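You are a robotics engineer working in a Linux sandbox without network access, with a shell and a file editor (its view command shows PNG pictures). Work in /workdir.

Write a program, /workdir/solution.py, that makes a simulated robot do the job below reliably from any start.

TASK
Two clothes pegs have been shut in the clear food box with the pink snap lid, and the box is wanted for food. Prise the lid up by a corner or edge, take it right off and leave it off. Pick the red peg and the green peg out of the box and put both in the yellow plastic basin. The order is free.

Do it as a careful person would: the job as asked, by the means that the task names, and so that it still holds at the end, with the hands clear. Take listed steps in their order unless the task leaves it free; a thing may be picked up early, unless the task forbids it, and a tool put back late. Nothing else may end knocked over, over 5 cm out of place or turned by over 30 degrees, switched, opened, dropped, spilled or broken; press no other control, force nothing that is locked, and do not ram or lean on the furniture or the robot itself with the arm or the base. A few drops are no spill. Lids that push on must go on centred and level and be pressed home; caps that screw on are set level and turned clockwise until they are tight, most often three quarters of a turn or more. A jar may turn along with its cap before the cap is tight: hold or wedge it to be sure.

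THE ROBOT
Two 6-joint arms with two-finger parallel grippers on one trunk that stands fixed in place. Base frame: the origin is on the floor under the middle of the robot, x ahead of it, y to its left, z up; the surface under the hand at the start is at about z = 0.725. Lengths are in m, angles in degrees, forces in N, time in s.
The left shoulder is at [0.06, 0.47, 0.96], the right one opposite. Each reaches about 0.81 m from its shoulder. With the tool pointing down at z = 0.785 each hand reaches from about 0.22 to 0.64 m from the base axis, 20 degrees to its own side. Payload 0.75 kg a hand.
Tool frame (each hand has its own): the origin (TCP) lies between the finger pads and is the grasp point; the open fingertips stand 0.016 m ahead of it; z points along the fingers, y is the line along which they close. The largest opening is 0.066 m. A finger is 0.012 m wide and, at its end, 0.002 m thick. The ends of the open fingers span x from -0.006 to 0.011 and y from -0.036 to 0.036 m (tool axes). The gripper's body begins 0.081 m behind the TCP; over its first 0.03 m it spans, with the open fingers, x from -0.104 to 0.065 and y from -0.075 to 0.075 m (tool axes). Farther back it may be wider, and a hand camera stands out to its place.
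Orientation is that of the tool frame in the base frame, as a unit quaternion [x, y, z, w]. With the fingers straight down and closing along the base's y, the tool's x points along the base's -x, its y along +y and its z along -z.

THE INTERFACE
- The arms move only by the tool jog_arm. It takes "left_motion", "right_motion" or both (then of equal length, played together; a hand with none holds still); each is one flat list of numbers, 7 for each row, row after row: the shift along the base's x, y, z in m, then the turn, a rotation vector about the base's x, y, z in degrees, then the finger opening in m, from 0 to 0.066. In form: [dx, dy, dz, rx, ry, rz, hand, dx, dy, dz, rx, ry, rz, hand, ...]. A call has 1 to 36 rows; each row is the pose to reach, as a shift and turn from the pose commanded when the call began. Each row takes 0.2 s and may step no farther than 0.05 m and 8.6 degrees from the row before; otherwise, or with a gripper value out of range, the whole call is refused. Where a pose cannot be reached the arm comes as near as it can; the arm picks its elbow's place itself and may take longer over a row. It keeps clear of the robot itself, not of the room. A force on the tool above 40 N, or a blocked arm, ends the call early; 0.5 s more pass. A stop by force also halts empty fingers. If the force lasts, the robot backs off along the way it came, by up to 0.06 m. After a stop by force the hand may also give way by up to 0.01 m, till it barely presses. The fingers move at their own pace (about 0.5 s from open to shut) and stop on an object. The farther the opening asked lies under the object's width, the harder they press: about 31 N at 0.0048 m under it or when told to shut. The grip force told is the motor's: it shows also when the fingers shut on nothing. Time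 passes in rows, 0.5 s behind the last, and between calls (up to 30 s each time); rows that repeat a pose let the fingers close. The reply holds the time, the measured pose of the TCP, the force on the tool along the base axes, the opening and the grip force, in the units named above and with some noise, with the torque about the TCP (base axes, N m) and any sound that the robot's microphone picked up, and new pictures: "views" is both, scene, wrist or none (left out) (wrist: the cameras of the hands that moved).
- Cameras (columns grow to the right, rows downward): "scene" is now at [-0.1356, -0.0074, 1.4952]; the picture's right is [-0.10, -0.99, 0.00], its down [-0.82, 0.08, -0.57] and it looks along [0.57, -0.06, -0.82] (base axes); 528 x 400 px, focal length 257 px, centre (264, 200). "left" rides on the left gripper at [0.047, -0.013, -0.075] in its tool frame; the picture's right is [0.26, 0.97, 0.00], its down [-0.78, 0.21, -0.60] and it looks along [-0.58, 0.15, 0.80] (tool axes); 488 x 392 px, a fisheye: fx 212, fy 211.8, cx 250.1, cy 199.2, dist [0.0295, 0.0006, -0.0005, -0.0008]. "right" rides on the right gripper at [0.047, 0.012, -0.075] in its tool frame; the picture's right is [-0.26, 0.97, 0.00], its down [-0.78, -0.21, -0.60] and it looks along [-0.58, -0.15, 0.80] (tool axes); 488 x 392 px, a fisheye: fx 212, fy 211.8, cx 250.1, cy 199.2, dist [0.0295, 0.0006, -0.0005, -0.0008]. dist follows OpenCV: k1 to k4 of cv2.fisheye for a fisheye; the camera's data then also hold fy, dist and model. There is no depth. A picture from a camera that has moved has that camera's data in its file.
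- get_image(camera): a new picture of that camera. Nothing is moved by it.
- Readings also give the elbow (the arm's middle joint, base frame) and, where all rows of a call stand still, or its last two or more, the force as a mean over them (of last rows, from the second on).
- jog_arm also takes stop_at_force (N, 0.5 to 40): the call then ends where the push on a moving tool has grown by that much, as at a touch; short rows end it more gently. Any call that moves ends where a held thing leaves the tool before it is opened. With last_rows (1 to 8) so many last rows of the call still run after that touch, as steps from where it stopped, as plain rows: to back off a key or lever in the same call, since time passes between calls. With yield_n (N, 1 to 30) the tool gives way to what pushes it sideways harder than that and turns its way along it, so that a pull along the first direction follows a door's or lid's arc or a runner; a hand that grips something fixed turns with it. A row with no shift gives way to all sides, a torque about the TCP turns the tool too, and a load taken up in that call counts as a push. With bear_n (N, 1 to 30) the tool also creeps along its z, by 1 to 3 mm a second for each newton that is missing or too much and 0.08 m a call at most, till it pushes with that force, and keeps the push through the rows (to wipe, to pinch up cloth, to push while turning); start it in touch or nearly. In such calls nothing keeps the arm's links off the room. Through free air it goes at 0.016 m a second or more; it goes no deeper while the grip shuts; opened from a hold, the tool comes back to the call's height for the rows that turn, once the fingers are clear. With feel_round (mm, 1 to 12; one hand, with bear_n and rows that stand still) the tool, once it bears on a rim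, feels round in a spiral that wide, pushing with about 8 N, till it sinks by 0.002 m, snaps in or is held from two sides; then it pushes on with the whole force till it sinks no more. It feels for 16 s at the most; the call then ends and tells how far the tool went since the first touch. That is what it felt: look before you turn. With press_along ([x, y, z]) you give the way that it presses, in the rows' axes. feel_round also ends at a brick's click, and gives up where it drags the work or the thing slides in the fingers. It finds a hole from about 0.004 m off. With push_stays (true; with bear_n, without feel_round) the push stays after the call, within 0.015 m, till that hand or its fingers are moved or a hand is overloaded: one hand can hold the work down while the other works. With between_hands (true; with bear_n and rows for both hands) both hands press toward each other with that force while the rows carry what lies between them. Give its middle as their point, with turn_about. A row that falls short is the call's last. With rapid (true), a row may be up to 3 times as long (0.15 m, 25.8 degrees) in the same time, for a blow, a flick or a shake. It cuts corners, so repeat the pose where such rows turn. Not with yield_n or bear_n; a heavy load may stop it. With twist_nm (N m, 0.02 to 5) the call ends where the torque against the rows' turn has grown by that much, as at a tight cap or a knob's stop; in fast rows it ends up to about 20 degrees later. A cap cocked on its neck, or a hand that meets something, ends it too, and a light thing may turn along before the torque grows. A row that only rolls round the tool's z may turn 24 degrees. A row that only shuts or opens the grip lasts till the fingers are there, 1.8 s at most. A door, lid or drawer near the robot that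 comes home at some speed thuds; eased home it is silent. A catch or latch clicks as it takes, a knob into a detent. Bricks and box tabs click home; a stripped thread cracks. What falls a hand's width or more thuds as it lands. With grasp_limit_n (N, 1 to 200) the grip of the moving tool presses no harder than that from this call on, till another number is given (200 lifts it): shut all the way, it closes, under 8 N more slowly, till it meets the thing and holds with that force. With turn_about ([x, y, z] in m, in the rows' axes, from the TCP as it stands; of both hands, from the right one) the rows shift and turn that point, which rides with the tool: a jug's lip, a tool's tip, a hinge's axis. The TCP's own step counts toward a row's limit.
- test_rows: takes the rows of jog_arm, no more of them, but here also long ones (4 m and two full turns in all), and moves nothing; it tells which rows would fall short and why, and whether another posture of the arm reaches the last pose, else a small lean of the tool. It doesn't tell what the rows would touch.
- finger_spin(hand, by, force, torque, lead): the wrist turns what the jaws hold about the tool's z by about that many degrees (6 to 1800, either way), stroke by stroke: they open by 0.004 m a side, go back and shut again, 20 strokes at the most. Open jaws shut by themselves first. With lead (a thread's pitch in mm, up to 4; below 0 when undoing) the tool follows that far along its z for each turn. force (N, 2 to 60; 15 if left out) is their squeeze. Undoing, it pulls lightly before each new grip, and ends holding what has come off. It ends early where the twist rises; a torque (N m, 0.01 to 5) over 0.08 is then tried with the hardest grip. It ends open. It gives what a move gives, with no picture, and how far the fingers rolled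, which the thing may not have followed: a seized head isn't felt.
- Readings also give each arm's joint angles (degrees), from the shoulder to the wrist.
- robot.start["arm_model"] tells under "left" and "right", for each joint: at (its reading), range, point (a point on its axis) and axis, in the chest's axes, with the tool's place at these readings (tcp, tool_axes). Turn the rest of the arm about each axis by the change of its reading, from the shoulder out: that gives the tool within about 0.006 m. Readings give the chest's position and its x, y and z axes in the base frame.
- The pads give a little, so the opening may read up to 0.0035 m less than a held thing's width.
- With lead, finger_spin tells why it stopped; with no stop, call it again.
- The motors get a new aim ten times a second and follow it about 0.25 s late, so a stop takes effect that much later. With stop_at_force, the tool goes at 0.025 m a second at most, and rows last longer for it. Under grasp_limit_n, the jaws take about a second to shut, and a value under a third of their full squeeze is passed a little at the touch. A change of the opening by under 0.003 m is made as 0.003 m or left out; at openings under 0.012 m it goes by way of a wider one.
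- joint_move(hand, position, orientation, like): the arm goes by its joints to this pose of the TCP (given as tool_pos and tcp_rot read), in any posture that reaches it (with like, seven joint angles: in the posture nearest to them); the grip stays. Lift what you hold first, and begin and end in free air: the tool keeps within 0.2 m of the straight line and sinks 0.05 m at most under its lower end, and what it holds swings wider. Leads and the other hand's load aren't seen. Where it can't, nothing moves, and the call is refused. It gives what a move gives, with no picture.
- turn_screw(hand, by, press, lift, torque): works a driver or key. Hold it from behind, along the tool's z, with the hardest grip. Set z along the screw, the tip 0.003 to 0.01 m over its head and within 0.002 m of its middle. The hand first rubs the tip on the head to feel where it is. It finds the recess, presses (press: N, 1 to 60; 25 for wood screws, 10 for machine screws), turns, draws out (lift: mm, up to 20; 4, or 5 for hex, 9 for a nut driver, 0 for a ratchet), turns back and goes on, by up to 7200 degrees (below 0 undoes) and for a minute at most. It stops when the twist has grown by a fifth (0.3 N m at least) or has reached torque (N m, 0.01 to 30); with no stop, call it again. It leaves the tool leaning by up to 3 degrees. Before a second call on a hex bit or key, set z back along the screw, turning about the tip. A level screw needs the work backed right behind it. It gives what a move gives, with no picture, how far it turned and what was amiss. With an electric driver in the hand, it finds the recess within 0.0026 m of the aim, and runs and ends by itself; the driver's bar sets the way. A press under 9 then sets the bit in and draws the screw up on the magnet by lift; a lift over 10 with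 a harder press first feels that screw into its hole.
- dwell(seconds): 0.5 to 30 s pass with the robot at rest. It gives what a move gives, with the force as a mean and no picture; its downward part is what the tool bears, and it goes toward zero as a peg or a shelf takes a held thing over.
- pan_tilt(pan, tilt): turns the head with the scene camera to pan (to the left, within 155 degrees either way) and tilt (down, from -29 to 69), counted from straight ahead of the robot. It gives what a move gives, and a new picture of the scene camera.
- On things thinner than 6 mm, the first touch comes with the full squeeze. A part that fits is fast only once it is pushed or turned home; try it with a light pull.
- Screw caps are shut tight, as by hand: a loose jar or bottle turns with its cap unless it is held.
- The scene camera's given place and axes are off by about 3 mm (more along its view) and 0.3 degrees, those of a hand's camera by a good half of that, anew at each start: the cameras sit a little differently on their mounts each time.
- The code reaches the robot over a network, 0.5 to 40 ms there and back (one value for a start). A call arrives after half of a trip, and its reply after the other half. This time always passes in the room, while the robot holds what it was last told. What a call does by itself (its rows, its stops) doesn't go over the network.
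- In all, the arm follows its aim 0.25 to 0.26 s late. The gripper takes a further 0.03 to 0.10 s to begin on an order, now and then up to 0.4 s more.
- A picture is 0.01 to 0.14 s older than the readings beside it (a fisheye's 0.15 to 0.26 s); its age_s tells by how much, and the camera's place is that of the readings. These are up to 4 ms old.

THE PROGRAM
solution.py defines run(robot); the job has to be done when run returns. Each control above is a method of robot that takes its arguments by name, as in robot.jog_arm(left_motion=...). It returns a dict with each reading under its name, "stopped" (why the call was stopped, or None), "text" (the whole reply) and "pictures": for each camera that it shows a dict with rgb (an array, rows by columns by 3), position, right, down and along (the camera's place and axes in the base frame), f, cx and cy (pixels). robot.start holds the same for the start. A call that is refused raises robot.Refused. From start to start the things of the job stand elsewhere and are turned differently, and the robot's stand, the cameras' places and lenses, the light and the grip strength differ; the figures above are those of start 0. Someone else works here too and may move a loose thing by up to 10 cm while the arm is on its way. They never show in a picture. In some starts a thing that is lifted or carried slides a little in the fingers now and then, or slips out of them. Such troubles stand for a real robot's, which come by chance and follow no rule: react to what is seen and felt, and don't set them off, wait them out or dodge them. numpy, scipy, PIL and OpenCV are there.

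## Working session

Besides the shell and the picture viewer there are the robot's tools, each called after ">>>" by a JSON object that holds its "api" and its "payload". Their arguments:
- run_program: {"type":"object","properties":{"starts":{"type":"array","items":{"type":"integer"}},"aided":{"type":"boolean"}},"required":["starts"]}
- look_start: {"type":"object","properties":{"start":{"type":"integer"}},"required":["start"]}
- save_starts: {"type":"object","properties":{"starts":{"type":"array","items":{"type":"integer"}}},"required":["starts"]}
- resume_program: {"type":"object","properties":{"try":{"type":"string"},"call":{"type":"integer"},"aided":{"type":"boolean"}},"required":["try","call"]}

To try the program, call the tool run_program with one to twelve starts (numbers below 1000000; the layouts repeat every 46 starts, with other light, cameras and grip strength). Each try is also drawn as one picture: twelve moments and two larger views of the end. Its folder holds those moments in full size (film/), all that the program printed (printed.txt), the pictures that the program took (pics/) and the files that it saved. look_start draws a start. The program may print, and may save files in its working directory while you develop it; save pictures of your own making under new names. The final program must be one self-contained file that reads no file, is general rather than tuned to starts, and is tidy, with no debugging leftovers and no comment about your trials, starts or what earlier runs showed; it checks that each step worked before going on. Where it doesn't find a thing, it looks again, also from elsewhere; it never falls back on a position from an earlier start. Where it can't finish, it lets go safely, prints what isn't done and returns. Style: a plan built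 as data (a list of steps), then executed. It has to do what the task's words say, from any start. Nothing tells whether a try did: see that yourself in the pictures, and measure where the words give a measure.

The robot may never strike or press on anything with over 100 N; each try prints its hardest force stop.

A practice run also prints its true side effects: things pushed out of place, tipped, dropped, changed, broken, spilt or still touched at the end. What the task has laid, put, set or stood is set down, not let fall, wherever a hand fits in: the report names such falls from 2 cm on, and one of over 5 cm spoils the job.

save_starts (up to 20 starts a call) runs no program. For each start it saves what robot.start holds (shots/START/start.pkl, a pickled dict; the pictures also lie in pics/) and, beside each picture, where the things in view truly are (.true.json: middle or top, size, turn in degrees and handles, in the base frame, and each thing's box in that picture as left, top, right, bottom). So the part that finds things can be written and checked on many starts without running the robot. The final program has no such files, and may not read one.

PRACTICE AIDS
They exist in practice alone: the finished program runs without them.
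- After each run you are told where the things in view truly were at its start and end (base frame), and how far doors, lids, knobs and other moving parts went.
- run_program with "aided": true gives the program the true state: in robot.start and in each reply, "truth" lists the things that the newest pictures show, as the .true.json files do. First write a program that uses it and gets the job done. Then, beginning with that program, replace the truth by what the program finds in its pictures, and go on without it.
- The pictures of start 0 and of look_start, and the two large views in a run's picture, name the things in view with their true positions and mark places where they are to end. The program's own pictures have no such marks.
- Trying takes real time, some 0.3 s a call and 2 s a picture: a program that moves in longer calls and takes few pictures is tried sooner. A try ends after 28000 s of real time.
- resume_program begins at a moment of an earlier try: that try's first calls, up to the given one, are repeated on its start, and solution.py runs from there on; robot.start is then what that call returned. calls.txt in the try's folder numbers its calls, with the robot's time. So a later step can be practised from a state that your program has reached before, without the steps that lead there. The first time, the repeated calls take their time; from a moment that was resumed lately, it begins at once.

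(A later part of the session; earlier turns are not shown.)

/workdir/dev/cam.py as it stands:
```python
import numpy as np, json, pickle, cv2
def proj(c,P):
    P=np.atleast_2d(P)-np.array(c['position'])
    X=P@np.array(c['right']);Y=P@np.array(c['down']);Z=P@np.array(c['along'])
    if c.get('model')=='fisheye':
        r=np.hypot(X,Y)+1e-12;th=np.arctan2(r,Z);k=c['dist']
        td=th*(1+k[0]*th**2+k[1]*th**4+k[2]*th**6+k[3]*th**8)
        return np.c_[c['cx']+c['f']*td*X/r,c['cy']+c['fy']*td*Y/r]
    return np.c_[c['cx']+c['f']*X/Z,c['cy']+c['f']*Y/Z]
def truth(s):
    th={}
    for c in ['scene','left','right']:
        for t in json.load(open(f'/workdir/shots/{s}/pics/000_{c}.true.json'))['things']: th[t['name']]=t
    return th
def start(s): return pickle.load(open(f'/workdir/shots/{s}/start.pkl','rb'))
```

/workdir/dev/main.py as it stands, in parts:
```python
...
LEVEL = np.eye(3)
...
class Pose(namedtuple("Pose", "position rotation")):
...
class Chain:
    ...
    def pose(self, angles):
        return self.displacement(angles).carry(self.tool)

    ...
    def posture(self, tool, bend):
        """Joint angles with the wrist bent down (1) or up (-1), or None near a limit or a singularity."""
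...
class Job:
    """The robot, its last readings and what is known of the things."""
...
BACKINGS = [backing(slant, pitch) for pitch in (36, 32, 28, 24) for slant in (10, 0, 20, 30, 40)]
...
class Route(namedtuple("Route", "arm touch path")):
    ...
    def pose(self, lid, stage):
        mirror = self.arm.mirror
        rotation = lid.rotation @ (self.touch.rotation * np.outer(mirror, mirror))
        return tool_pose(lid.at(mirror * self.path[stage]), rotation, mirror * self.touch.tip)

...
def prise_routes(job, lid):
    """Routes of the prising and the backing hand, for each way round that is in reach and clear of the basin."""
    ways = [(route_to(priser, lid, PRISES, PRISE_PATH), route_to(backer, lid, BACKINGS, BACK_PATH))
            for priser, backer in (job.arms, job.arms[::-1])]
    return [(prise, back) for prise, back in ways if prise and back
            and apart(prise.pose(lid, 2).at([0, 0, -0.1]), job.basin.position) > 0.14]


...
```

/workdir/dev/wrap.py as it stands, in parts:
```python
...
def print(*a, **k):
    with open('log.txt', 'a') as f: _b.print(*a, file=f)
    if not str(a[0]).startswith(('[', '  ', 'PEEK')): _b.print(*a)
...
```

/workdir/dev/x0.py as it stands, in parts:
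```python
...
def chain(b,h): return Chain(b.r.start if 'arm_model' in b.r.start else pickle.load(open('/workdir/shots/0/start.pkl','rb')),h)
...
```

```bash
cd /workdir; sed -n 800,1200p dev/main.py
```

```text
    for opening in (0.022, 0.032, 0.044):
        if job.lid_state == "shut":
            prise.arm.grip(opening)
    for change in AFTER:
        prise.arm.grip(prise.arm.opening + change)
    job.jog_both(undo)
    for arm, distance in ((prise.arm, 0.03), (back.arm, 0.015)):
        arm.slide(distance * arm.mirror[1] * job.box.rotation[:, 1], tries=2, near=0.005, pace=0.008)
    back.arm.reach(hover(back.arm.tool, 0.05), tries=2, near=0.015, pace=0.015)
    if job.lid_state == "shut":
        raise Setback("the lid did not pop")
    survey(job)


def return_box(job):
    if abs(job.shifted) > 0.025:
        shift_box(job, -job.shifted)


def lay_poses(place, roll):
    """Tool poses that lay a lid, held by its end, down on the table at a level pose."""
    return [tool_pose(place.at([0, 0.07, height]), place.rotation @ aim(-90, pitch, roll))
            for height, pitch in LAY_PATH]


def lid_place(job, roll):
    """The nearest stretch of bare table that has room for the lid and the hand behind it."""
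    footprint = np.vstack([ring(0.058, 0.08, 0, 5), [(0, y, 0) for y in np.arange(-0.06, 0.17, 0.02)]])
    places = [Pose(np.array([job.box.position[0] + x, job.box.position[1] + y, TABLE_Z]), turn(heading * UP))
              for x in np.arange(-0.14, 0.15, 0.02) for y in np.arange(0.2, 0.45, 0.02) for heading in (0, 25)]

    def cost(place):
        room = min(job.table.room_at(place.at(footprint)).min(), 0.03)
        return apart(place.position, job.box.position) + 0.002 * place.heading - 10 * room

    for place in sorted(places, key=cost):
        if job.left.can_reach(*lay_poses(Pose(place.position + job.left.sag * UP, place.rotation), roll)):
            return Pose(place.position + job.left.sag * UP, place.rotation)
    raise Setback("there is no place for the lid")


def lay_lid(job):
    """Set the held lid's far end on the table, then ease the grip and tip the hand out from under it."""
    left = job.left
    roll = 90 if left.tool.rotation[2, 1] > 0 else 270
    place = lid_place(job, roll)
    first, *rest = lay_poses(place, roll)
    left.reach(Pose(first.position + max(0.05, left.tip[2] - first.at(TIP)[2]) * UP, first.rotation), pace=0.025)
    left.reach(first, tries=3, near=0.003, pace=0.012)
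    left.load = None
    left.grip(0.016)
    for pose in rest:
        left.reach(pose, pace=0.006)
    left.grip(0.026)
    left.slide(0.03 * place.rotation[:, 1] + 0.006 * UP, pace=0.008)


def lift_lid(job):
    """Pinch the loose lid by its end and lift it clear of the box."""
    left = job.left
    pinch = need_route(left, job.lid, PINCHES, PINCH_PATH)
    pinch.begin(job.lid, 0.032)
    lid = see_lid(left, job.lid, HAND_SPREAD, 0.05)
    if job.lid_state == "loose":
        left.sag = lid.position[2] - LID_Z - 0.002
    left.reach(pinch.pose(lid, 1), tries=3, near=0.002, pace=0.02)
    left.reach(pinch.pose(lid, 2), tries=3, near=0.002, pace=0.006)
    left.grip(0)
    if job.lid_state == "shut" or not left.holds(0.004, 0.016):
        left.grip(0.032)
        raise Setback("the fingers did not get the loose lid")
    left.load, job.lid_state = "lid", "lifted"
    left.slide(0.06 * UP, tries=2, near=0.01, pace=0.01)


def lid_is_off(job):
    x, y, _ = np.abs(job.box.local(job.lid.position))
    return job.lid_state == "lifted" and (x > 0.13 or y > 0.17 or job.lid.position[2] < BOX_FLOOR_Z + 0.01)


def remove_lid(job):
    if not job.left.load:
        if lid_is_off(job):
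            return
        prise_lid(job)
        return_box(job)
        lift_lid(job)
    lay_lid(job)
    survey(job)
    if not lid_is_off(job):
        raise Setback("the lid is still at the box")


# ------------------------------------------------------------------ the pegs

EASY_LEAN, BASIN_LEAN, MOST_LEAN = 24, 33, 45


def near_headings(heading):
    return [heading + change for change in (0, 30, -30, 60, -60, 90, -90)]


def box_floor(job):
    return job.box.position + (BOX_FLOOR_Z - LID_Z) * UP


def basin_floor(basin):
    return basin.position - BASIN_DEPTH * UP


def serves(arm, point, lean):
    return arm.upright(point, near_headings(0), lean) is not None


def nearest_arm(job, point):
    return min(job.arms, key=lambda arm: apart(arm.chain.shoulder, point))


def patches(picture, colour, z, near):
    """Rough poses of the patches of a peg's colour that are no larger than a peg, the nearest first."""
    found = []
    for blob in picture.blobs(PEGS[colour], least=3 if picture.fisheye is None else 25):
        points = picture.on_level(np.argwhere(blob)[:, ::-1], z)
        if np.ptp(points, axis=0).max() < 0.1:
            found.append(blob_poses(picture, PEGS[colour], blob, z)[0])
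    return sorted(found, key=lambda peg: apart(peg.position, near))


def expect_peg(job, colour):
    """Where to look for a peg: where it last was or, failing that, where the head camera sees its colour."""
    in_box = Pose(box_floor(job) + PEG_HEIGHT / 2 * UP, job.box.rotation)
    last, missed = job.pegs.get(colour, in_box), job.missed[colour]
    if not missed:
        return last

    def untried(places):
        return [place for place in places if apart(place.position, last.position) < 0.5
                and all(apart(place.position, other) > 0.04 for other in missed)]

    for picture in job.head_views():
        for place in untried(patches(picture, colour, TABLE_Z + 0.025, last.position)):
            return place
    return (untried([Pose(basin_floor(job.basin), LEVEL), in_box]) + [last])[0]


def go_over(job, arm, point, heading, height):
    """Send a free hand to look down on a point, with the other one out of its way."""
    for other in job.arms:
        if other is not arm:
            other.park()
    rotation = arm.upright(point, near_headings((heading + 90) % 180 - 90), MOST_LEAN)
    if rotation is None:
        raise Setback(f"the {arm.side} hand does not reach there")
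    arm.travel(hover(tool_pose(point, rotation), height))


def grasp_pose(arm, peg, other):
    """Fingers across the peg between its spring and its nose, where they best clear the other peg."""
    def clearance(offset):
        if other is None:
            return 0
        fingers = peg.at([(offset + x, y, 0) for x in (-0.009, 0, 0.009) for y in (-0.014, 0.014)])
        limbs = other.at([(x, side * (0.005 - min(x, 0) / 5), 0)
                          for x in np.linspace(-0.031, 0.031, 21) for side in (-1, 1)])
        return min(0.006, min(apart(finger, limb) for finger in fingers for limb in limbs))

    offset = max((0.007, 0.01, 0.013, 0.016, 0.019), key=clearance)
    point = peg.levelled().at([offset, 0, -PEG_HEIGHT / 2])
    headings = sorted((peg.heading, peg.heading + 180), key=lambda h: -aim(h, 90)[:, 0] @ arm.tool.rotation[:, 0])
    rotation = arm.upright(point, headings, MOST_LEAN)
    if rotation is None:
        raise Setback(f"the {arm.side} hand does not reach the peg")
    return tool_pose(point, rotation)


def pick_peg(job, arm, colour, expected):
    """Come down on a peg in stages, looking anew at each, pinch it and lift it."""
    other_colour, = set(PEGS) - {colour}
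    arm.opening = 0.026
    go_over(job, arm, expected.position, expected.heading, 0.12)
    peg, other = expected, None
    for height, within in ((0.08, 0.2), (0.025, 0.025), (0.025, 0.012)):
        picture = arm.look()
        peg = find(picture, PEGS[colour], peg.levelled(), PEG_SPREAD, within)
        if peg is None:
            job.missed[colour].append(expected.position)
            raise Setback(f"the {arm.side} hand does not see the {colour} peg where it was")
        job.pegs[colour], job.missed[colour] = peg, []
        other = find(picture, PEGS[other_colour], other or peg, PEG_SPREAD, 0.07) or other
        grasp = grasp_pose(arm, peg, other)
        arm.reach(hover(grasp, height), tries=3, near=0.002, pace=0.015)
    arm.sink(grasp)
    arm.grip(0)
    if not arm.holds(0.004, 0.019):
        arm.grip(0.026)
        raise Setback(f"the fingers did not get the {colour} peg")
    arm.load, arm.held = colour, grasp.inverse().carry(peg)
    floor = BOX_FLOOR_Z if apart(peg.position, job.box.position) < 0.13 else TABLE_Z
    arm.sag = np.clip(arm.tip[2] - floor, -0.005, 0.03)
    arm.reach(hover(arm.tool, 0.085), tries=2, near=0.01, pace=0.015)


def setting_pose(arm, point, rotation):
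    """The tool pose that has the middle of the held peg over a point, with the fingertips at its height."""
    return tool_pose(point + rotation @ (TIP - arm.held.position) * [1, 1, 0], rotation)


def carry(arm, point, height):
    """Take the held peg over a point at a safe height; returns the hand's orientation there."""
    rotation = arm.upright(point, near_headings(bearing(-arm.tool.rotation[:, 0])), MOST_LEAN)
    if rotation is None:
        raise Setback(f"the {arm.side} hand does not reach the place for the peg")
    above = hover(setting_pose(arm, point, rotation), height)
    safe = max(above.position[2], LID_Z + 0.06)
    if arm.tool.position[2] < safe - 0.02:
        arm.slide((safe - arm.tool.position[2]) * UP)
    arm.reach(Pose(np.r_[above.position[:2], safe], rotation), tries=2, near=0.01, pace=0.025)
    return rotation


def set_down(job, arm, point, rotation):
    """Lower the held peg till it touches down at about this point, let go and draw back."""
    tool = setting_pose(arm, point, rotation)
    arm.reach(hover(tool, 0.03), tries=3, near=0.003, pace=0.015)
    if not arm.sink(tool):
        raise Setback("the peg did not touch down")
    job.pegs[arm.load], arm.load = arm.tool.carry(arm.held), None
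    arm.grip(0.024)
    arm.reach(hover(arm.tool, 0.025), pace=0.008)
    arm.reach(hover(arm.tool, 0.09), tries=2, near=0.015)


def put_on_table(job, arm):
    """Lay the held peg on bare table where both hands reach it."""
    points = job.table.points[::2, ::2].reshape(-1, 3)
    stretch = np.max([np.linalg.norm((points - other.chain.shoulder)[:, :2], axis=1) for other in job.arms], axis=0)
    crowding = np.maximum(0.07 - job.table.room_at(points), 0)
    crowding += np.maximum(0.2 - np.linalg.norm((points - job.box.position)[:, :2], axis=1), 0)
    spot = points[np.argmin(np.maximum(stretch, 0.58) + 0.05 * stretch + 3 * crowding)] + arm.sag * UP
    set_down(job, arm, spot, carry(arm, spot, 0.1))


def see_basin(arm, expected, within):
    picture = arm.look()
    basin = find(picture, BASIN, expected.levelled(), BASIN_SPREAD, within)
    if basin is None:
        raise Setback(f"the {arm.side} hand does not see the basin where it was")
    floor = basin_floor(basin)
    inside = {colour for colour in PEGS if colour != arm.load
              and any(apart(peg.position, floor) < 0.055 for peg in patches(picture, colour, floor[2] + 0.01, floor))}
    return basin, inside


def put_in_basin(job, arm):
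    colour = arm.load
    carry(arm, basin_floor(job.basin), 0.15)
    basin, _ = see_basin(arm, job.basin, 0.05)
    rotation = carry(arm, basin_floor(basin), 0.12)
    aside = (0.012 if colour == "green" else -0.012) * rotation[:, 1] * [1, 1, 0]
    arm.reach(hover(setting_pose(arm, basin_floor(basin) + aside, rotation), 0.08), tries=2, near=0.005, pace=0.02)
    basin, _ = see_basin(arm, basin, 0.025)
    set_down(job, arm, basin_floor(basin) + aside, rotation)
    if colour not in see_basin(arm, basin, 0.1)[1]:
        raise Setback(f"the {colour} peg is not seen in the basin")


def pegs_in_basin(job):
    arm = nearest_arm(job, job.basin.position)
    arm.opening = WIDEST
    go_over(job, arm, basin_floor(job.basin), 0, 0.13)
    return see_basin(arm, job.basin, 0.05)[1]


def move_peg(job, colour):
    """Take a peg to the basin, handing it on by way of the table if one arm cannot do it all."""
    basin = basin_floor(job.basin)
    for _ in range(3):
        arm = next((arm for arm in job.arms if arm.load == colour), None)
        if arm is None:
            peg = expect_peg(job, colour)
            if apart(peg.position, basin) < 0.1 and colour in pegs_in_basin(job):
                return
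            arm = nearest_arm(job, basin)
            if not serves(arm, peg.position, EASY_LEAN if apart(peg.position, job.box.position) < 0.13 else BASIN_LEAN):
                arm = nearest_arm(job, peg.position)
            pick_peg(job, arm, colour, peg)
        if arm is nearest_arm(job, basin) or serves(arm, basin, BASIN_LEAN):
            put_in_basin(job, arm)
            return
        put_on_table(job, arm)
    raise Setback(f"the {colour} peg did not get to the basin")


def check_pegs(job):
    """Look into the basin once more and fetch a peg that is not there."""
    for colour in set(PEGS) - pegs_in_basin(job):
        move_peg(job, colour)
        raise Setback(f"the {colour} peg had to be fetched again")


# ------------------------------------------------------------------ the plan

def clear_hands(job):
    for arm in job.arms:
        arm.park()


def regroup(job):
    """After a setback: note what was lost, draw the hands back the way they came and take a fresh look."""
    for arm in job.arms:
        if arm.load and not arm.holds(0.003, 0.02):
            if arm.load in PEGS:
                job.pegs[arm.load] = Pose(np.r_[arm.tip[:2], BOX_FLOOR_Z], LEVEL)
            arm.load = None
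        if arm.load == "lid":
            return
        if arm.tip[2] < LID_Z + 0.03:
            arm.reach(hover(arm.tool, 0.05), tries=2, near=0.015, pace=0.015)
    survey(job)


def let_go(job):
    """Set down whatever is still held and draw the hands back."""
    for arm in job.arms:
        if arm.load == "lid":
            lay_lid(job)
        elif arm.load:
            put_on_table(job, arm)
    clear_hands(job)


Step = namedtuple("Step", "title action arguments tries")

PLAN = [
    Step("find the box and the basin", survey, (), 2),
    Step("prise the lid up", prise_lid, (), 7),
    Step("push the box back", return_box, (), 3),
    Step("take the lid off", remove_lid, (), 6),
    Step("put the green peg in the basin", move_peg, ("green",), 8),
    Step("put the red peg in the basin", move_peg, ("red",), 8),
    Step("check the basin", check_pegs, (), 4),
    Step("clear the hands", clear_hands, (), 2),
]
GIVE_UP = Step("let go", let_go, (), 3)


def carry_out(job, step):
    for attempt in range(step.tries):
        try:
            if attempt:
                regroup(job)
            step.action(job, *step.arguments)
            return True
        except Setback as setback:
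            print(f"{step.title}: {setback}")
    return False


def run(robot):
    job = Job(robot)
    for index, step in enumerate(PLAN):
        if not carry_out(job, step):
            carry_out(job, GIVE_UP)
            print("Not done:", "; ".join(step.title for step in PLAN[index:]))
            return
    print("Done: the lid is off and both pegs are in the basin.")
```

```bash
cd /workdir; cat dev/wrap.py; cat dev/h0.py; cat dev/h10.py; cat dev/h11.py; cat dev/mk2.sh dev/mk4.sh
```

```text
# ---- development logging
import pickle as _pickle, time as _time
np.set_printoptions(precision=3, suppress=True, linewidth=220)
_find, _call, _picture = find, Job.call, Job.picture
_state = dict(n=0, truth=None)
def _mm(v): return (np.asarray(v) * 1000).round().astype(int).tolist()
def find(picture, shape, guess, spread, within):
    t = _time.process_time(); pose = _find(picture, shape, guess, spread, within)
    _pickle.dump(dict(n=picture.n, shape=shape.name, guess=tuple(guess), spread=spread, within=within, pose=pose and tuple(pose)), open('finds.pkl', 'ab'))
    print(f"   FIND #{picture.n} {shape.name}", pose and (_mm(pose.position), rotvec_of(pose.rotation).round(1).tolist(), 'moved', _mm(pose.position - guess.position)), round(_time.process_time() - t, 1))
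    return pose
def _log_call(self, control, **a):
    try: _call(self, control, **a)
    finally:
        R = self.reply
        for side in ([a['hand']] if 'hand' in a else [k[:-7] for k in a if k.endswith('_motion')]):
            arm = self.left if side == 'left' else self.right
            m = a.get(side + '_motion')
            import inspect
            who = [f.function for f in inspect.stack()[1:9] if f.function not in ('jog', 'play_rows', 'command', 'reach', 'carry_out', 'run', '<genexpr>')][:2]
            print(f"[{R['clock']}] {'<'.join(who)} {side[0]}", 'JM' if m is None else _mm(m[-7:-4]), '->', _mm(arm.tip), 'F', np.round(arm.read('wrist_force')).astype(int).tolist(), arm.read('opening'), 'q', arm.angles.round().astype(int).tolist() if m is None else '', R.get('heard') or '', R['stopped'] or '', *[l[l.find('(row'):][:90] for l in R['text'].splitlines() if 'out of reach' in l])
def _log_picture(self, control, name, **a):
    r = self.send(control, **a); p = Picture(r['pictures'][name], self.gains[name]); _state['n'] += 1; p.n = _state['n']
    side = name if name != 'scene' else 'left'
    _pickle.dump(dict(pic=r['pictures'][name], gains=self.gains[name], name=name, read={k: v for k, v in self.reply.items() if k not in ('pictures', 'text')}, truth=r.get('truth')), open(f'p{p.n:02d}.pkl', 'wb'))
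    T = r.get('truth') or []
    print(f"  PIC #{p.n} {name}", ' | '.join(f"{t['name'].split()[-1]} {_mm(t['centre'])} {t.get('yaw'):.0f} {t.get('tilt')}" for t in T if t['name'] in ('lid', 'food box', 'plastic basin', 'clothes peg')))
    return p
Job.call, Job.picture = _log_call, _log_picture
def peek(job, name='left', tag=''):
    r = job.robot.get_image(camera=name); T = r.get('truth') or []
    print(f"  PEEK {tag}", ' | '.join(f"{t['name'].split()[-1]} {_mm(t['centre'])} {t.get('yaw'):.0f} {t.get('tilt')}" for t in T if t['name'] in ('lid', 'food box')),
          *[f"{a.side[0]} {_mm(a.tip)} F {np.round(a.read('wrist_force')).astype(int).tolist()}" for a in job.arms])
import builtins as _b
def print(*a, **k):
    with open('log.txt', 'a') as f: _b.print(*a, file=f)
    if not str(a[0]).startswith(('[', '  ', 'PEEK')): _b.print(*a)
_MODEL = {'left': {'at': [44.19, 22.69, 0.0, 79.33, 0.0, 78.6, 44.02], 'range': [[-175.0, 175.0], [-104.0, 70.0], [0.0, 0.0], [2.0, 178.0], [-175.0, 175.0], [-105.0, 126.0], [-175.0, 175.0]], 'point': [[0.06, 0.47, -0.048], [0.06, 0.47, 0.0], [0.06, 0.47, 0.0], [0.1824, 0.351, 0.2538], [0.3226, 0.2147, 0.2122], [0.3927, 0.1465, 0.1913], [0.3919, 0.1473, 0.0866]], 'axis': [[0.0, 0.0, -1.0], [0.6971, 0.717, 0.0], [0.0, 0.0, 0.0], [0.6971, 0.717, 0.0], [-0.7013, 0.6818, 0.2082], [0.6971, 0.717, 0.0001], [0.0077, -0.0076, 0.9999]], 'slides': [False, False, False, False, False, False, False], 'tcp': [0.3913, 0.148, -0.0084], 'tool_axes': [[-1.0, 0.0022, 0.007], [0.0023, 1.0, 0.0076], [-0.0069, 0.0076, -0.9999]]}, 'right': {'at': [41.0, 9.61, 0.0, 89.81, 0.01, 81.16, 40.82], 'range': [[-175.0, 175.0], [-104.0, 70.0], [0.0, 0.0], [2.0, 178.0], [-175.0, 175.0], [-105.0, 126.0], [-175.0, 175.0]], 'point': [[0.06, -0.47, -0.0481], [0.06, -0.47, 0.0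], [0.06, -0.47, 0.0], [0.1421, -0.3986, 0.2858], [0.291, -0.2692, 0.2531], [0.3655, -0.2045, 0.2367], [0.3647, -0.2052, 0.132]], 'axis': [[0.0, 0.0, 1.0], [-0.656, 0.7548, 0.0], [0.0, 0.0, 0.0], [-0.656, 0.7548, 0.0], [0.7446, 0.6472, -0.1637], [-0.656, 0.7548, 0.0001], [-0.0078, -0.0066, -0.9999]], 'slides': [False, False, False, False, False, False, False], 'tcp': [0.364, -0.2058, 0.037], 'tool_axes': [[-1.0, -0.0021, 0.007], [-0.0022, 1.0, -0.0066], [-0.007, -0.0066, -1.0]]}}
_init = Job.__init__
def _resume_init(self, robot):
    if 'arm_model' not in robot.start:
        robot.start['arm_model'] = _MODEL
        robot.start.setdefault('chest position', [0, 0, 0.96]); robot.start.setdefault('chest axes', np.eye(3).tolist())
        robot.start['pictures'] = {n: robot.get_image(camera=n)['pictures'][n] for n in ('left', 'right', 'scene')}
    _init(self, robot)
Job.__init__ = _resume_init


def _squeeze(self):
    levers = [arm.tool.position - arm.chain.shoulder for arm in self.arms]
    torques = [sign * (np.cross(lever, arm.read("wrist_force"))[2] + arm.read("torque")[2]) for arm, lever, sign in zip(self.arms, levers, (1, -1))]
    return np.r_[np.linalg.solve([(-lever[1], lever[0]) for lever in levers], torques), 0]
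Job.squeeze = _squeeze
_clamp = clamp_box
def clamp_box(job, *a):
    undo = _clamp(job, *a)
    print('  CLAMP', job.squeeze().round(0), [np.round(a.read('wrist_force')).tolist() for a in job.arms])
    return undo

def tl(job):
    T = job.robot.get_image(camera='scene')['truth']
    return ''.join(f"{_mm(t['centre'])}{t['yaw']:.0f}/{t['tilt']}" for t in T if t['name'] == 'lid').replace(', ', ',') or '?'
def tt(job):
    D = {t['name']: t for t in job.robot.get_image(camera='scene')['truth']}
    return D.get('lid'), D.get('food box')
def rel(job):
    l, b = tt(job)
    return f"{_mm(b['centre'])}{b['yaw']:.0f} t{b['tilt']}+{round(1000*(l['centre'][2]-b['centre'][2]))-27}"
def test(job):
    job.left.opening = 0.008; l = job.left; r = job.right
    along = np.array([0, 1., 0])
    print(rel(job), _mm(l.tip), _mm(r.tip))
    job.box = Pose(np.zeros(3), LEVEL); undo = clamp_box(job, FORCE)
    print(rel(job), _mm(l.tip), _mm(r.tip), job.squeeze().round()[:2], [np.round(a.read('wrist_force')).tolist() for a in job.arms], job.reply['clock'])
    for o in (0.022, 0.032):
        l.grip(o); print(l.read('opening'), rel(job), _mm(l.tip), job.squeeze().round()[:2], job.lid_state)
        if job.lid_state != 'shut': break
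    job.jog_both(undo); print('undo', rel(job), job.lid_state, [np.round(a.read('wrist_force')).tolist() for a in job.arms], job.reply['clock'])
PLAN = [Step("test", test, (), 1)]
FORCE = 27
def tt(job):
    D = {t['name']: t for t in job.robot.get_image(camera='scene')['truth']}
    return D.get('lid'), D.get('food box')
def rel(job):
    l, b = tt(job)
    if not l or not b: return f"z{l and round(1000*l['centre'][2])-816}t{l and l['tilt']}"
    return f"z{round(1000*b['centre'][2])-789}t{b['tilt']}+{round(1000*(l['centre'][2]-b['centre'][2]))-27}"
OUT = []
_clamp2 = clamp_box
def clamp_box(job, backer, along, force):
    z = backer.tip[2]
    undo = _clamp2(job, backer, along, force)
    OUT.append(f"{backer.side[0]}{round(1000*(backer.tip[2]-z)):+d} F{job.squeeze() @ along:.0f} {rel(job)}")
    return undo
_grip = Arm.grip
def _g(self, o):
    before = self.job.lid_state
    _grip(self, o)
    if before == 'shut': OUT.append(f"{round(1000*self.read('opening'))}" + (':' + rel(self.job) if self.job.lid_state == 'loose' else 'x'))
Arm.grip = _g
_send = Job.send
def _s(self, control, **a):
    import inspect
    before = self.lid_state; r = _send(self, control, **a)
    if before == 'loose' and self.lid_state == 'shut':
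        OUT.append('SNAP@' + '<'.join([f.function for f in inspect.stack()[1:10] if f.function in ('grip', 'jog_both', 'slide', 'park', 'prise_lid', 'press')][:1]) + ''.join(k[0] for k in a))
    return r
Job.send = _s
def press(job):
    l = job.left; rot = l.upright(job.lid.position, [0], 45); l.opening = 0
    l.travel(hover(tool_pose(job.lid.position, rot), 0.07))
    lid = see_lid(l, job.lid, HAND_SPREAD, 0.05)
    l.reach(hover(tool_pose(lid.position, rot), 0.02), tries=2)
    p = l.tool; n = 0
    for k in range(6):
        l.reach(tool_pose(lid.position - 0.012 * UP, rot), pace=0.01); n += 1
        if job.lid_state == 'shut': break
    OUT.append(f"F{l.read('wrist_force')[2]:.0f}")
    l.reach(hover(p, 0.03), tries=3)
    survey(job)
def test(job):
    global AFTER
    for k, (hb, down, after) in enumerate(VARIANTS):
        BACK_PATH[2:] = [(0, 0.086, hb), (0, 0.0735, hb)]; DOWN[1] = down; AFTER = after
        job.prise_count = 0; OUT.clear()
        try:
            prise_lid(job); OUT.append('ok')
            l = tt(job)[0]; OUT.append(f"{_mm(l['centre'])[:2]}{l['yaw']:.0f}".replace(' ', ''))
            if k < len(VARIANTS) - 1: press(job)
        except Setback as e:
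            OUT.append(str(e)[:40]); regroup(job)
        print(k, *OUT)
        if job.lid_state != 'shut': break
VARIANTS = [(-0.028, 0.13, []), (-0.028, 0.13, [0.008]), (-0.028, 0.13, [0.008, -0.008]), (-0.028, 0.13, [0.016])]
PLAN = [Step("find", survey, (), 1), Step("test", test, (), 1)]
cd /workdir; cat dev/main.py dev/wrap.py > solution.py
cd /workdir; cat dev/main.py dev/wrap.py dev/h0.py dev/$1.py > solution.py
```

```bash
cd /workdir; cat dev/t33.py; python3 dev/t33.py 2>&1 | head -60
```

```text
import sys,time,numpy as np,cv2
sys.path.insert(0,'dev')
from main import *
from cam import truth,start
class R: Refused=RuntimeError
idx=lambda L,t:[k for k,u in enumerate(L) if u is t][0]
def hand(op):
    P=[FINGER*[1,s,1]+[0,s*op/2,0] for s in (-1,1)]
    return np.vstack(P+[[(x,y,z) for x in (-0.104,0.065) for y in (-0.04,0.04) for z in (-0.081,-0.11)],[(x,y,z) for x in (-0.03,0.03) for y in (-0.075,0.075) for z in (-0.081,-0.11)]])
def hand2(op):
    return np.array([(x,y,z) for x in (-0.104,0.065) for y in (-0.075,0.075) for z in (-0.081,-0.11)])
seen={}
for s in range(46):
    r=R(); r.start=start(s); T=truth(s); job=Job(r)
    tl=Pose(np.array(T['lid']['centre']),LEVEL); job.basin=Pose(np.array(T['plastic basin']['centre']),LEVEL)
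    for d in np.arange(0,0.15,0.005):
        lid=Pose(tl.position-[0,d+(0.012 if d else 0),0],LEVEL)
        w=prise_routes(job,lid)
        if w: break
    for p,b in w:
        seen.setdefault((p.arm.side,idx(PRISES,p.touch),idx(BACKINGS,b.touch)),[]).append(s)
for k,v in sorted(seen.items()):
    t=BACKINGS[k[2]]; P=(hand(0.066)-t.tip)@t.rotation.T; Q=(hand2(0.066)-t.tip)@t.rotation.T
    print(k,(36,32,28,24)[k[2]//5],(10,0,20,30,40)[k[2]%5],v,'lowest',(P[np.argsort(P[:,2])[3]]*1000).round(),(P[np.argmin(P[:,2])]*1000).round(),(Q[np.argmin(Q[:,2])]*1000).round())
print()
for t in PRISES:
    print(t.rotation.round(2).tolist())
    Q=(np.array([(x,y,z) for x in (-0.104,0.065) for y in (-0.075,0,0.075) for z in (-0.081,)])-t.tip)@t.rotation.T
    print((Q*1000).round().astype(int).tolist())
('left', 0, 0) 36 10 [0, 1, 2, 3, 4, 9, 13, 25, 26, 30, 40, 43, 44] lowest [-22.  52.  12.] [-5.  0. -1.] [-111.  103.   -1.]
('left', 0, 2) 36 20 [10, 14, 20, 22, 29, 33, 35, 37, 41] lowest [-122.   78.    6.] [-5.  0. -2.] [-111.  101.  -18.]
('left', 0, 3) 36 30 [18] lowest [ 4. -0.  3.] [-125.   73.   -8.] [-112.   98.  -28.]
('left', 0, 4) 36 40 [11, 12, 19, 31, 32, 45] lowest [4. 2. 2.] [-128.   66.  -18.] [-114.   93.  -34.]
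('left', 0, 5) 32 10 [7, 15, 16, 24, 27, 39, 42] lowest [-22.  52.   7.] [-5.  0. -1.] [-109.  104.  -11.]
('left', 0, 7) 32 20 [5, 17, 21, 23] lowest [ 4. -0.  2.] [-120.   82.   -5.] [-107.  103.  -30.]
('left', 0, 10) 28 10 [6] lowest [4. 0. 1.] [-5. -0. -2.] [-106.  105.  -23.]
('left', 0, 15) 24 10 [8, 28, 34, 38] lowest [-20.  54.  -1.] [-33. 106.  -8.] [-102.  106.  -35.]
('right', 0, 0) 36 10 [4, 6, 9, 11, 13, 14, 15, 16, 19, 20, 22, 23, 25, 26, 31, 33, 38, 43, 44] lowest [-22.  52.  12.] [-5.  0. -1.] [-111.  103.   -1.]
('right', 1, 0) 36 10 [36] lowest [-22.  52.  12.] [-5.  0. -1.] [-111.  103.   -1.]

[[0.64, 0.54, 0.54], [0.58, 0.12, -0.8], [-0.5, 0.83, -0.24]]
[[-159, 9, 13], [-119, 18, 75], [-78, 27, 137], [-51, 108, -72], [-10, 116, -10], [30, 125, 53]]
[[0.64, 0.64, 0.43], [0.48, 0.1, -0.87], [-0.61, 0.76, -0.24]]
[[-155, 28, 29], [-107, 35, 86], [-58, 43, 143], [-48, 108, -73], [1, 116, -17], [49, 124, 40]]
[[0.6, 0.47, 0.65], [0.68, 0.13, -0.72], [-0.42, 0.88, -0.24]]
[[-160, -10, 1], [-125, 0, 66], [-90, 9, 132], [-58, 106, -70], [-23, 115, -4], [12, 124, 62]]
[[0.56, 0.77, 0.3], [0.38, 0.09, -0.92], [-0.74, 0.63, -0.24]]
[[-145, 44, 52], [-87, 51, 100], [-29, 57, 147], [-50, 108, -72], [8, 114, -25], [66, 121, 22]]
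[[0.53, 0.41, 0.74], [0.77, 0.13, -0.62], [-0.35, 0.9, -0.24]]
[[-157, -29, -8], [-127, -19, 60], [-96, -9, 128], [-67, 101, -68], [-37, 111, 0], [-7, 121, 68]]
```

```bash
cd /workdir; cat > dev/t34.py <<'E'
import sys,numpy as np
sys.path.insert(0,'dev')
from main import *
from cam import truth,start
class R: Refused=RuntimeError
idx=lambda L,t:[k for k,u in enumerate(L) if u is t][0]
for s in range(46):
    r=R(); r.start=start(s); T=truth(s); job=Job(r)
    tl=Pose(np.array(T['lid']['centre']),LEVEL); job.basin=Pose(np.array(T['plastic basin']['centre']),LEVEL)
    w=prise_routes(job,tl)
    out=[]
    for p,b in w:
        qb=b.arm.chain.posture(b.pose(tl,3),1); qp=p.arm.chain.posture(p.pose(tl,3),-1)
        out.append(f"{p.arm.side[0]} back{idx(BACKINGS,b.touch)} {qb.round().astype(int).tolist()} prise {qp.round().astype(int).tolist()}")
    print(s,tl.position[:2].round(2),(job.basin.position-tl.position)[:2].round(2),*out[:1])
E
python3 dev/t34.py; cat dev/cam.py | head -40
```

```text
0 [0.45 0.02] [-0.09 -0.25] l back0 [37, 37, 99, 91, 33, 133] prise [36, 43, 119, -22, -60, -52]
1 [0.41 0.1 ] [ 0.04 -0.28] l back0 [48, 40, 92, 93, 25, 140] prise [27, 40, 136, -29, -72, -57]
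2 [0.4  0.11] [-0.02 -0.24] l back0 [50, 40, 91, 94, 24, 140] prise [26, 40, 138, -30, -74, -58]
3 [0.49 0.05] [ 0.04 -0.28] l back0 [37, 44, 85, 81, 34, 146] prise [29, 44, 116, -31, -59, -49]
4 [0.4  0.08] [ 0.18 -0.27] l back0 [47, 37, 98, 99, 26, 133] prise [32, 40, 135, -24, -72, -57]
5 [0.53 0.15] [-0.06 -0.28] l back7 [46, 58, 59, 71, 22, 152] prise [11, 45, 115, -50, -62, -43]
6 [0.45 0.19] [ 0.14 -0.32] l back10 [50, 56, 65, 89, 26, 146] prise [6, 41, 133, -51, -72, -54]
7 [0.39 0.15] [-0.01 -0.28] l back5 [53, 45, 86, 102, 23, 133] prise [18, 40, 142, -38, -78, -60]
8 [0.4  0.29] [ 0.01 -0.26]
9 [0.45 0.1 ] [ 0.12 -0.32] l back0 [44, 44, 84, 83, 29, 148] prise [25, 42, 127, -33, -67, -53]
10 [0.53 0.1 ] [-0.07 -0.28] l back2 [42, 51, 70, 71, 24, 152] prise [19, 45, 112, -43, -59, -43]
11 [0.4  0.24] [ 0.06 -0.36] l back4 [68, 60, 53, -47, 20, -89] prise [-4, 40, 143, -59, -77, -62]
12 [0.4  0.25] [-0.05 -0.29] l back4 [68, 63, 48, -43, 22, -93] prise [-7, 40, 142, -62, -77, -61]
13 [0.42 0.05] [ 0.11 -0.29] l back0 [43, 36, 100, 97, 29, 131] prise [35, 41, 129, -22, -67, -55]
14 [0.51 0.1 ] [ 0.06 -0.29] l back2 [43, 49, 74, 75, 22, 148] prise [20, 45, 115, -42, -60, -45]
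15 [0.45 0.15] [ 0.12 -0.28] l back5 [48, 50, 74, 86, 27, 148] prise [15, 41, 131, -43, -70, -53]
16 [0.4  0.15] [ 0.12 -0.26] l back5 [52, 45, 85, 100, 24, 135] prise [18, 40, 141, -38, -77, -60]
17 [0.54 0.15] [-0.06 -0.25] l back7 [45, 60, 55, 66, 23, 157] prise [11, 45, 112, -52, -61, -41]
18 [0.55 0.1 ] [-0.03 -0.3 ] l back3 [43, 53, 66, 62, 15, 155] prise [18, 47, 106, -46, -56, -39]
19 [0.4  0.23] [ 0.09 -0.36] l back4 [68, 59, 57, -50, 19, -85] prise [-2, 40, 143, -58, -78, -62]
20 [0.5 0.1] [ 0.05 -0.29] l back2 [44, 48, 77, 79, 21, 144] prise [20, 44, 118, -40, -61, -47]
21 [0.51 0.15] [ 0.03 -0.23] l back7 [47, 55, 64, 77, 20, 146] prise [12, 44, 119, -49, -64, -45]
22 [0.48 0.1 ] [ 0.11 -0.3 ] l back2 [46, 45, 82, 87, 19, 136] prise [22, 43, 123, -37, -64, -50]
23 [0.58 0.1 ] [ 0.07 -0.27] l back7 [38, 60, 55, 69, 29, 151] prise [17, 50, 99, -50, -54, -35]
24 [0.4  0.15] [ 0.04 -0.28] l back5 [52, 46, 84, 99, 24, 136] prise [17, 40, 140, -39, -76, -59]
25 [0.4  0.02] [ 0.15 -0.26] l back0 [41, 32, 109, 103, 32, 122] prise [42, 42, 127, -15, -65, -56]
26 [0.45 0.09] [ 0.15 -0.29] l back0 [43, 43, 86, 84, 29, 146] prise [26, 42, 127, -32, -66, -53]
27 [0.4  0.18] [ 0.   -0.31] l back5 [55, 50, 75, 90, 21, 147] prise [9, 40, 142, -46, -78, -61]
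28 [0.45 0.24] [ 0.01 -0.29] l back15 [53, 64, 52, 87, 25, 148] prise [-3, 41, 133, -61, -73, -53]
29 [0.49 0.1 ] [-0.07 -0.28] l back2 [44, 47, 78, 81, 21, 142] prise [21, 43, 119, -39, -62, -48]
30 [0.4  0.07] [-0.03 -0.25] l back0 [47, 37, 99, 99, 27, 131] prise [33, 41, 134, -23, -71, -57]
31 [0.45 0.22] [-0.01 -0.36] l back4 [63, 63, 48, -34, 19, -105] prise [-1, 41, 133, -58, -73, -53]
32 [0.4  0.22] [ 0.  -0.3] l back4 [68, 57, 59, -53, 18, -82] prise [-1, 40, 143, -56, -78, -62]
33 [0.47 0.1 ] [ 0.15 -0.26] l back2 [46, 44, 84, 90, 19, 134] prise [22, 42, 124, -37, -65, -51]
34 [0.4  0.33] [-0.04 -0.26]
35 [0.49 0.1 ] [-0.01 -0.28] l back2 [45, 47, 79, 83, 20, 141] prise [21, 43, 120, -39, -62, -48]
36 [0.4  0.34] [ 0.08 -0.35]
37 [0.46 0.1 ] [-0.07 -0.24] l back2 [47, 44, 86, 93, 18, 131] prise [23, 42, 125, -36, -66, -51]
38 [0.4  0.28] [ 0.13 -0.27] l back15 [59, 65, 49, 85, 19, 153] prise [-14, 40, 141, -69, -77, -61]
39 [0.44 0.15] [ 0.03 -0.28] l back5 [49, 49, 77, 89, 26, 145] prise [15, 41, 134, -42, -72, -55]
40 [0.46 0.05] [-0.08 -0.25] l back0 [39, 41, 90, 86, 32, 141] prise [31, 43, 120, -28, -61, -51]
41 [0.49 0.1 ] [ 0.01 -0.29] l back2 [45, 46, 80, 84, 20, 139] prise [21, 43, 121, -38, -63, -49]
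42 [0.45 0.16] [-0.06 -0.29] l back5 [49, 52, 70, 82, 26, 153] prise [12, 41, 132, -46, -71, -54]
43 [0.51 0.05] [ 0.17 -0.28] l back0 [36, 46, 79, 76, 36, 151] prise [27, 46, 111, -34, -56, -46]
44 [0.38 0.05] [ 0.14 -0.26] l back0 [46, 33, 107, 107, 28, 123] prise [40, 41, 134, -17, -71, -57]
45 [0.45 0.23] [-0.08 -0.28] l back4 [63, 65, 44, -31, 21, -108] prise [-2, 41, 133, -60, -73, -53]
import numpy as np, json, pickle, cv2
def proj(c,P):
    P=np.atleast_2d(P)-np.array(c['position'])
    X=P@np.array(c['right']);Y=P@np.array(c['down']);Z=P@np.array(c['along'])
    if c.get('model')=='fisheye':
        r=np.hypot(X,Y)+1e-12;th=np.arctan2(r,Z);k=c['dist']
        td=th*(1+k[0]*th**2+k[1]*th**4+k[2]*th**6+k[3]*th**8)
        return np.c_[c['cx']+c['f']*td*X/r,c['cy']+c['fy']*td*Y/r]
    return np.c_[c['cx']+c['f']*X/Z,c['cy']+c['f']*Y/Z]
def truth(s):
    th={}
    for c in ['scene','left','right']:
        for t in json.load(open(f'/workdir/shots/{s}/pics/000_{c}.true.json'))['things']: th[t['name']]=t
    return th
def start(s): return pickle.load(open(f'/workdir/shots/{s}/start.pkl','rb'))
```

```bash
cd /workdir; grep -l "no way" runs/*/log.txt runs/*/printed.txt 2>/dev/null; for f in $(grep -l "no way" runs/*/log.txt); do echo $f; grep -n -B6 -A3 "no way" $f | cut -c1-260; done | head -70
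```

```text
runs/052_start119/log.txt
runs/057_start28/log.txt
runs/052_start119/printed.txt
runs/057_start28/printed.txt
runs/052_start119/log.txt
5-  PIC #1 scene box [400, 184, 789] 90 0 | basin [404, -126, 751] -113 0 | peg [601, 378, 730] 90 0 | lid [400, 184, 816] 90 0
6-   FIND #1 basin ([397, -130, 780], [-10.5, 2.2, 171.3], 'moved', [-103, -130, 4]) 0.1
7-   FIND #1 lid ([397, 183, 818], [1.0, -1.8, 0.6], 'moved', [-103, 183, 2]) 0.0
8-[10.2] travel<begin r JM -> [364, 74, 929] F [-9, -13, 4] 0.066 q [53, 28, 92, 80, 23, 156]  
9-[11.2] travel<begin r [0, 1, -23] -> [367, 79, 914] F [3, 2, 4] 0.066 q   
10-[11.2] travel<begin l JM -> [314, 570, 977] F [7, 2, -3] 0.066 q [-21, -14, 118, 0, 76, -21]  
11:joint_move was refused: it found no way there; not
12-[12.2] slide<test l [3, 32, 3] -> [315, 600, 986] F [-10, -6, -6] 0.0125 q   
13-[13.1] travel<begin r JM -> [364, 75, 906] F [-2, 0, -8] 0.066 q [54, 31, 92, 82, 22, 155]  
14-[14.1] travel<begin r [1, 1, 0] -> [365, 79, 913] F [7, 10, -5] 0.066 q   
runs/057_start28/log.txt
11-[13.8] travel<park l [4, 1, 63] -> [440, 377, 944] F [-3, -1, -9] 0.0078 q   
12-[17.3] travel<park l JM -> [314, 569, 963] F [0, 0, -9] 0.0078 q [-21, -12, 119, 0, 75, -21]  
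13-[18.2] travel<park l [2, 1, 15] -> [316, 570, 978] F [-1, 1, -9] 0.0078 q   
14-  PIC #2 scene box [450, 236, 789] 90 0 | basin [455, -56, 751] -170 0 | lid [450, 236, 816] 90 0 | peg [651, 430, 730] 90 0
15-   FIND #2 basin ([451, -52, 778], [-0.6, -6.0, 0.6], 'moved', [-49, -52, 2]) 0.1
16-   FIND #2 lid ([450, 236, 817], [0.8, -0.9, 0.8], 'moved', [-50, 236, 1]) 0.0
17:0 joint_move was refused: it found no way 
18-[23.0] travel<begin l JM -> [440, 378, 931] F [11, 2, -6] 0.0078 q [-16, 10, 138, -82, -68, -27]  
19-[24.1] travel<begin l [-2, 0, -46] -> [439, 377, 895] F [5, 0, 5] 0.0078 q   
20-[24.1] travel<begin r JM -> [315, -570, 976] F [7, -4, -1] 0.0659 q [-21, -14, 118, 0, 75, -21]  
21-[25.2] travel<park l [3, 1, 60] -> [437, 376, 943] F [-3, -1, -9] 0.0078 q   
22-[28.8] travel<park l JM -> [314, 569, 963] F [1, -3, -9] 0.0078 q [-21, -12, 119, 0, 75, -21]  
23-[29.7] travel<park l [1, 1, 15] -> [316, 570, 978] F [0, -2, -10] 0.0078 q   
24-  PIC #3 scene box [450, 236, 789] 90 0 | basin [455, -56, 751] -170 0 | lid [450, 236, 816] 90 0 | peg [651, 430, 730] 90 0
25-   FIND #3 basin ([451, -52, 778], [-0.5, -6.0, 0.6], 'moved', [-49, -52, 2]) 0.1
26-   FIND #3 lid ([450, 236, 817], [0.8, -0.9, 0.6], 'moved', [-50, 236, 1]) 0.0
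27:1 joint_move was refused: it found no way 
28-[34.5] travel<begin l JM -> [442, 377, 939] F [5, -1, 5] 0.0078 q [-16, 9, 138, -82, -67, -26]  
29-[35.6] travel<begin l [-2, 0, -47] -> [438, 377, 892] F [5, 0, 5] 0.0078 q   
30-[38.0] travel<begin r JM -> [415, 136, 927] F [-9, -18, 3] 0.0659 q [63, 42, 66, -29, 22, -110]  
```

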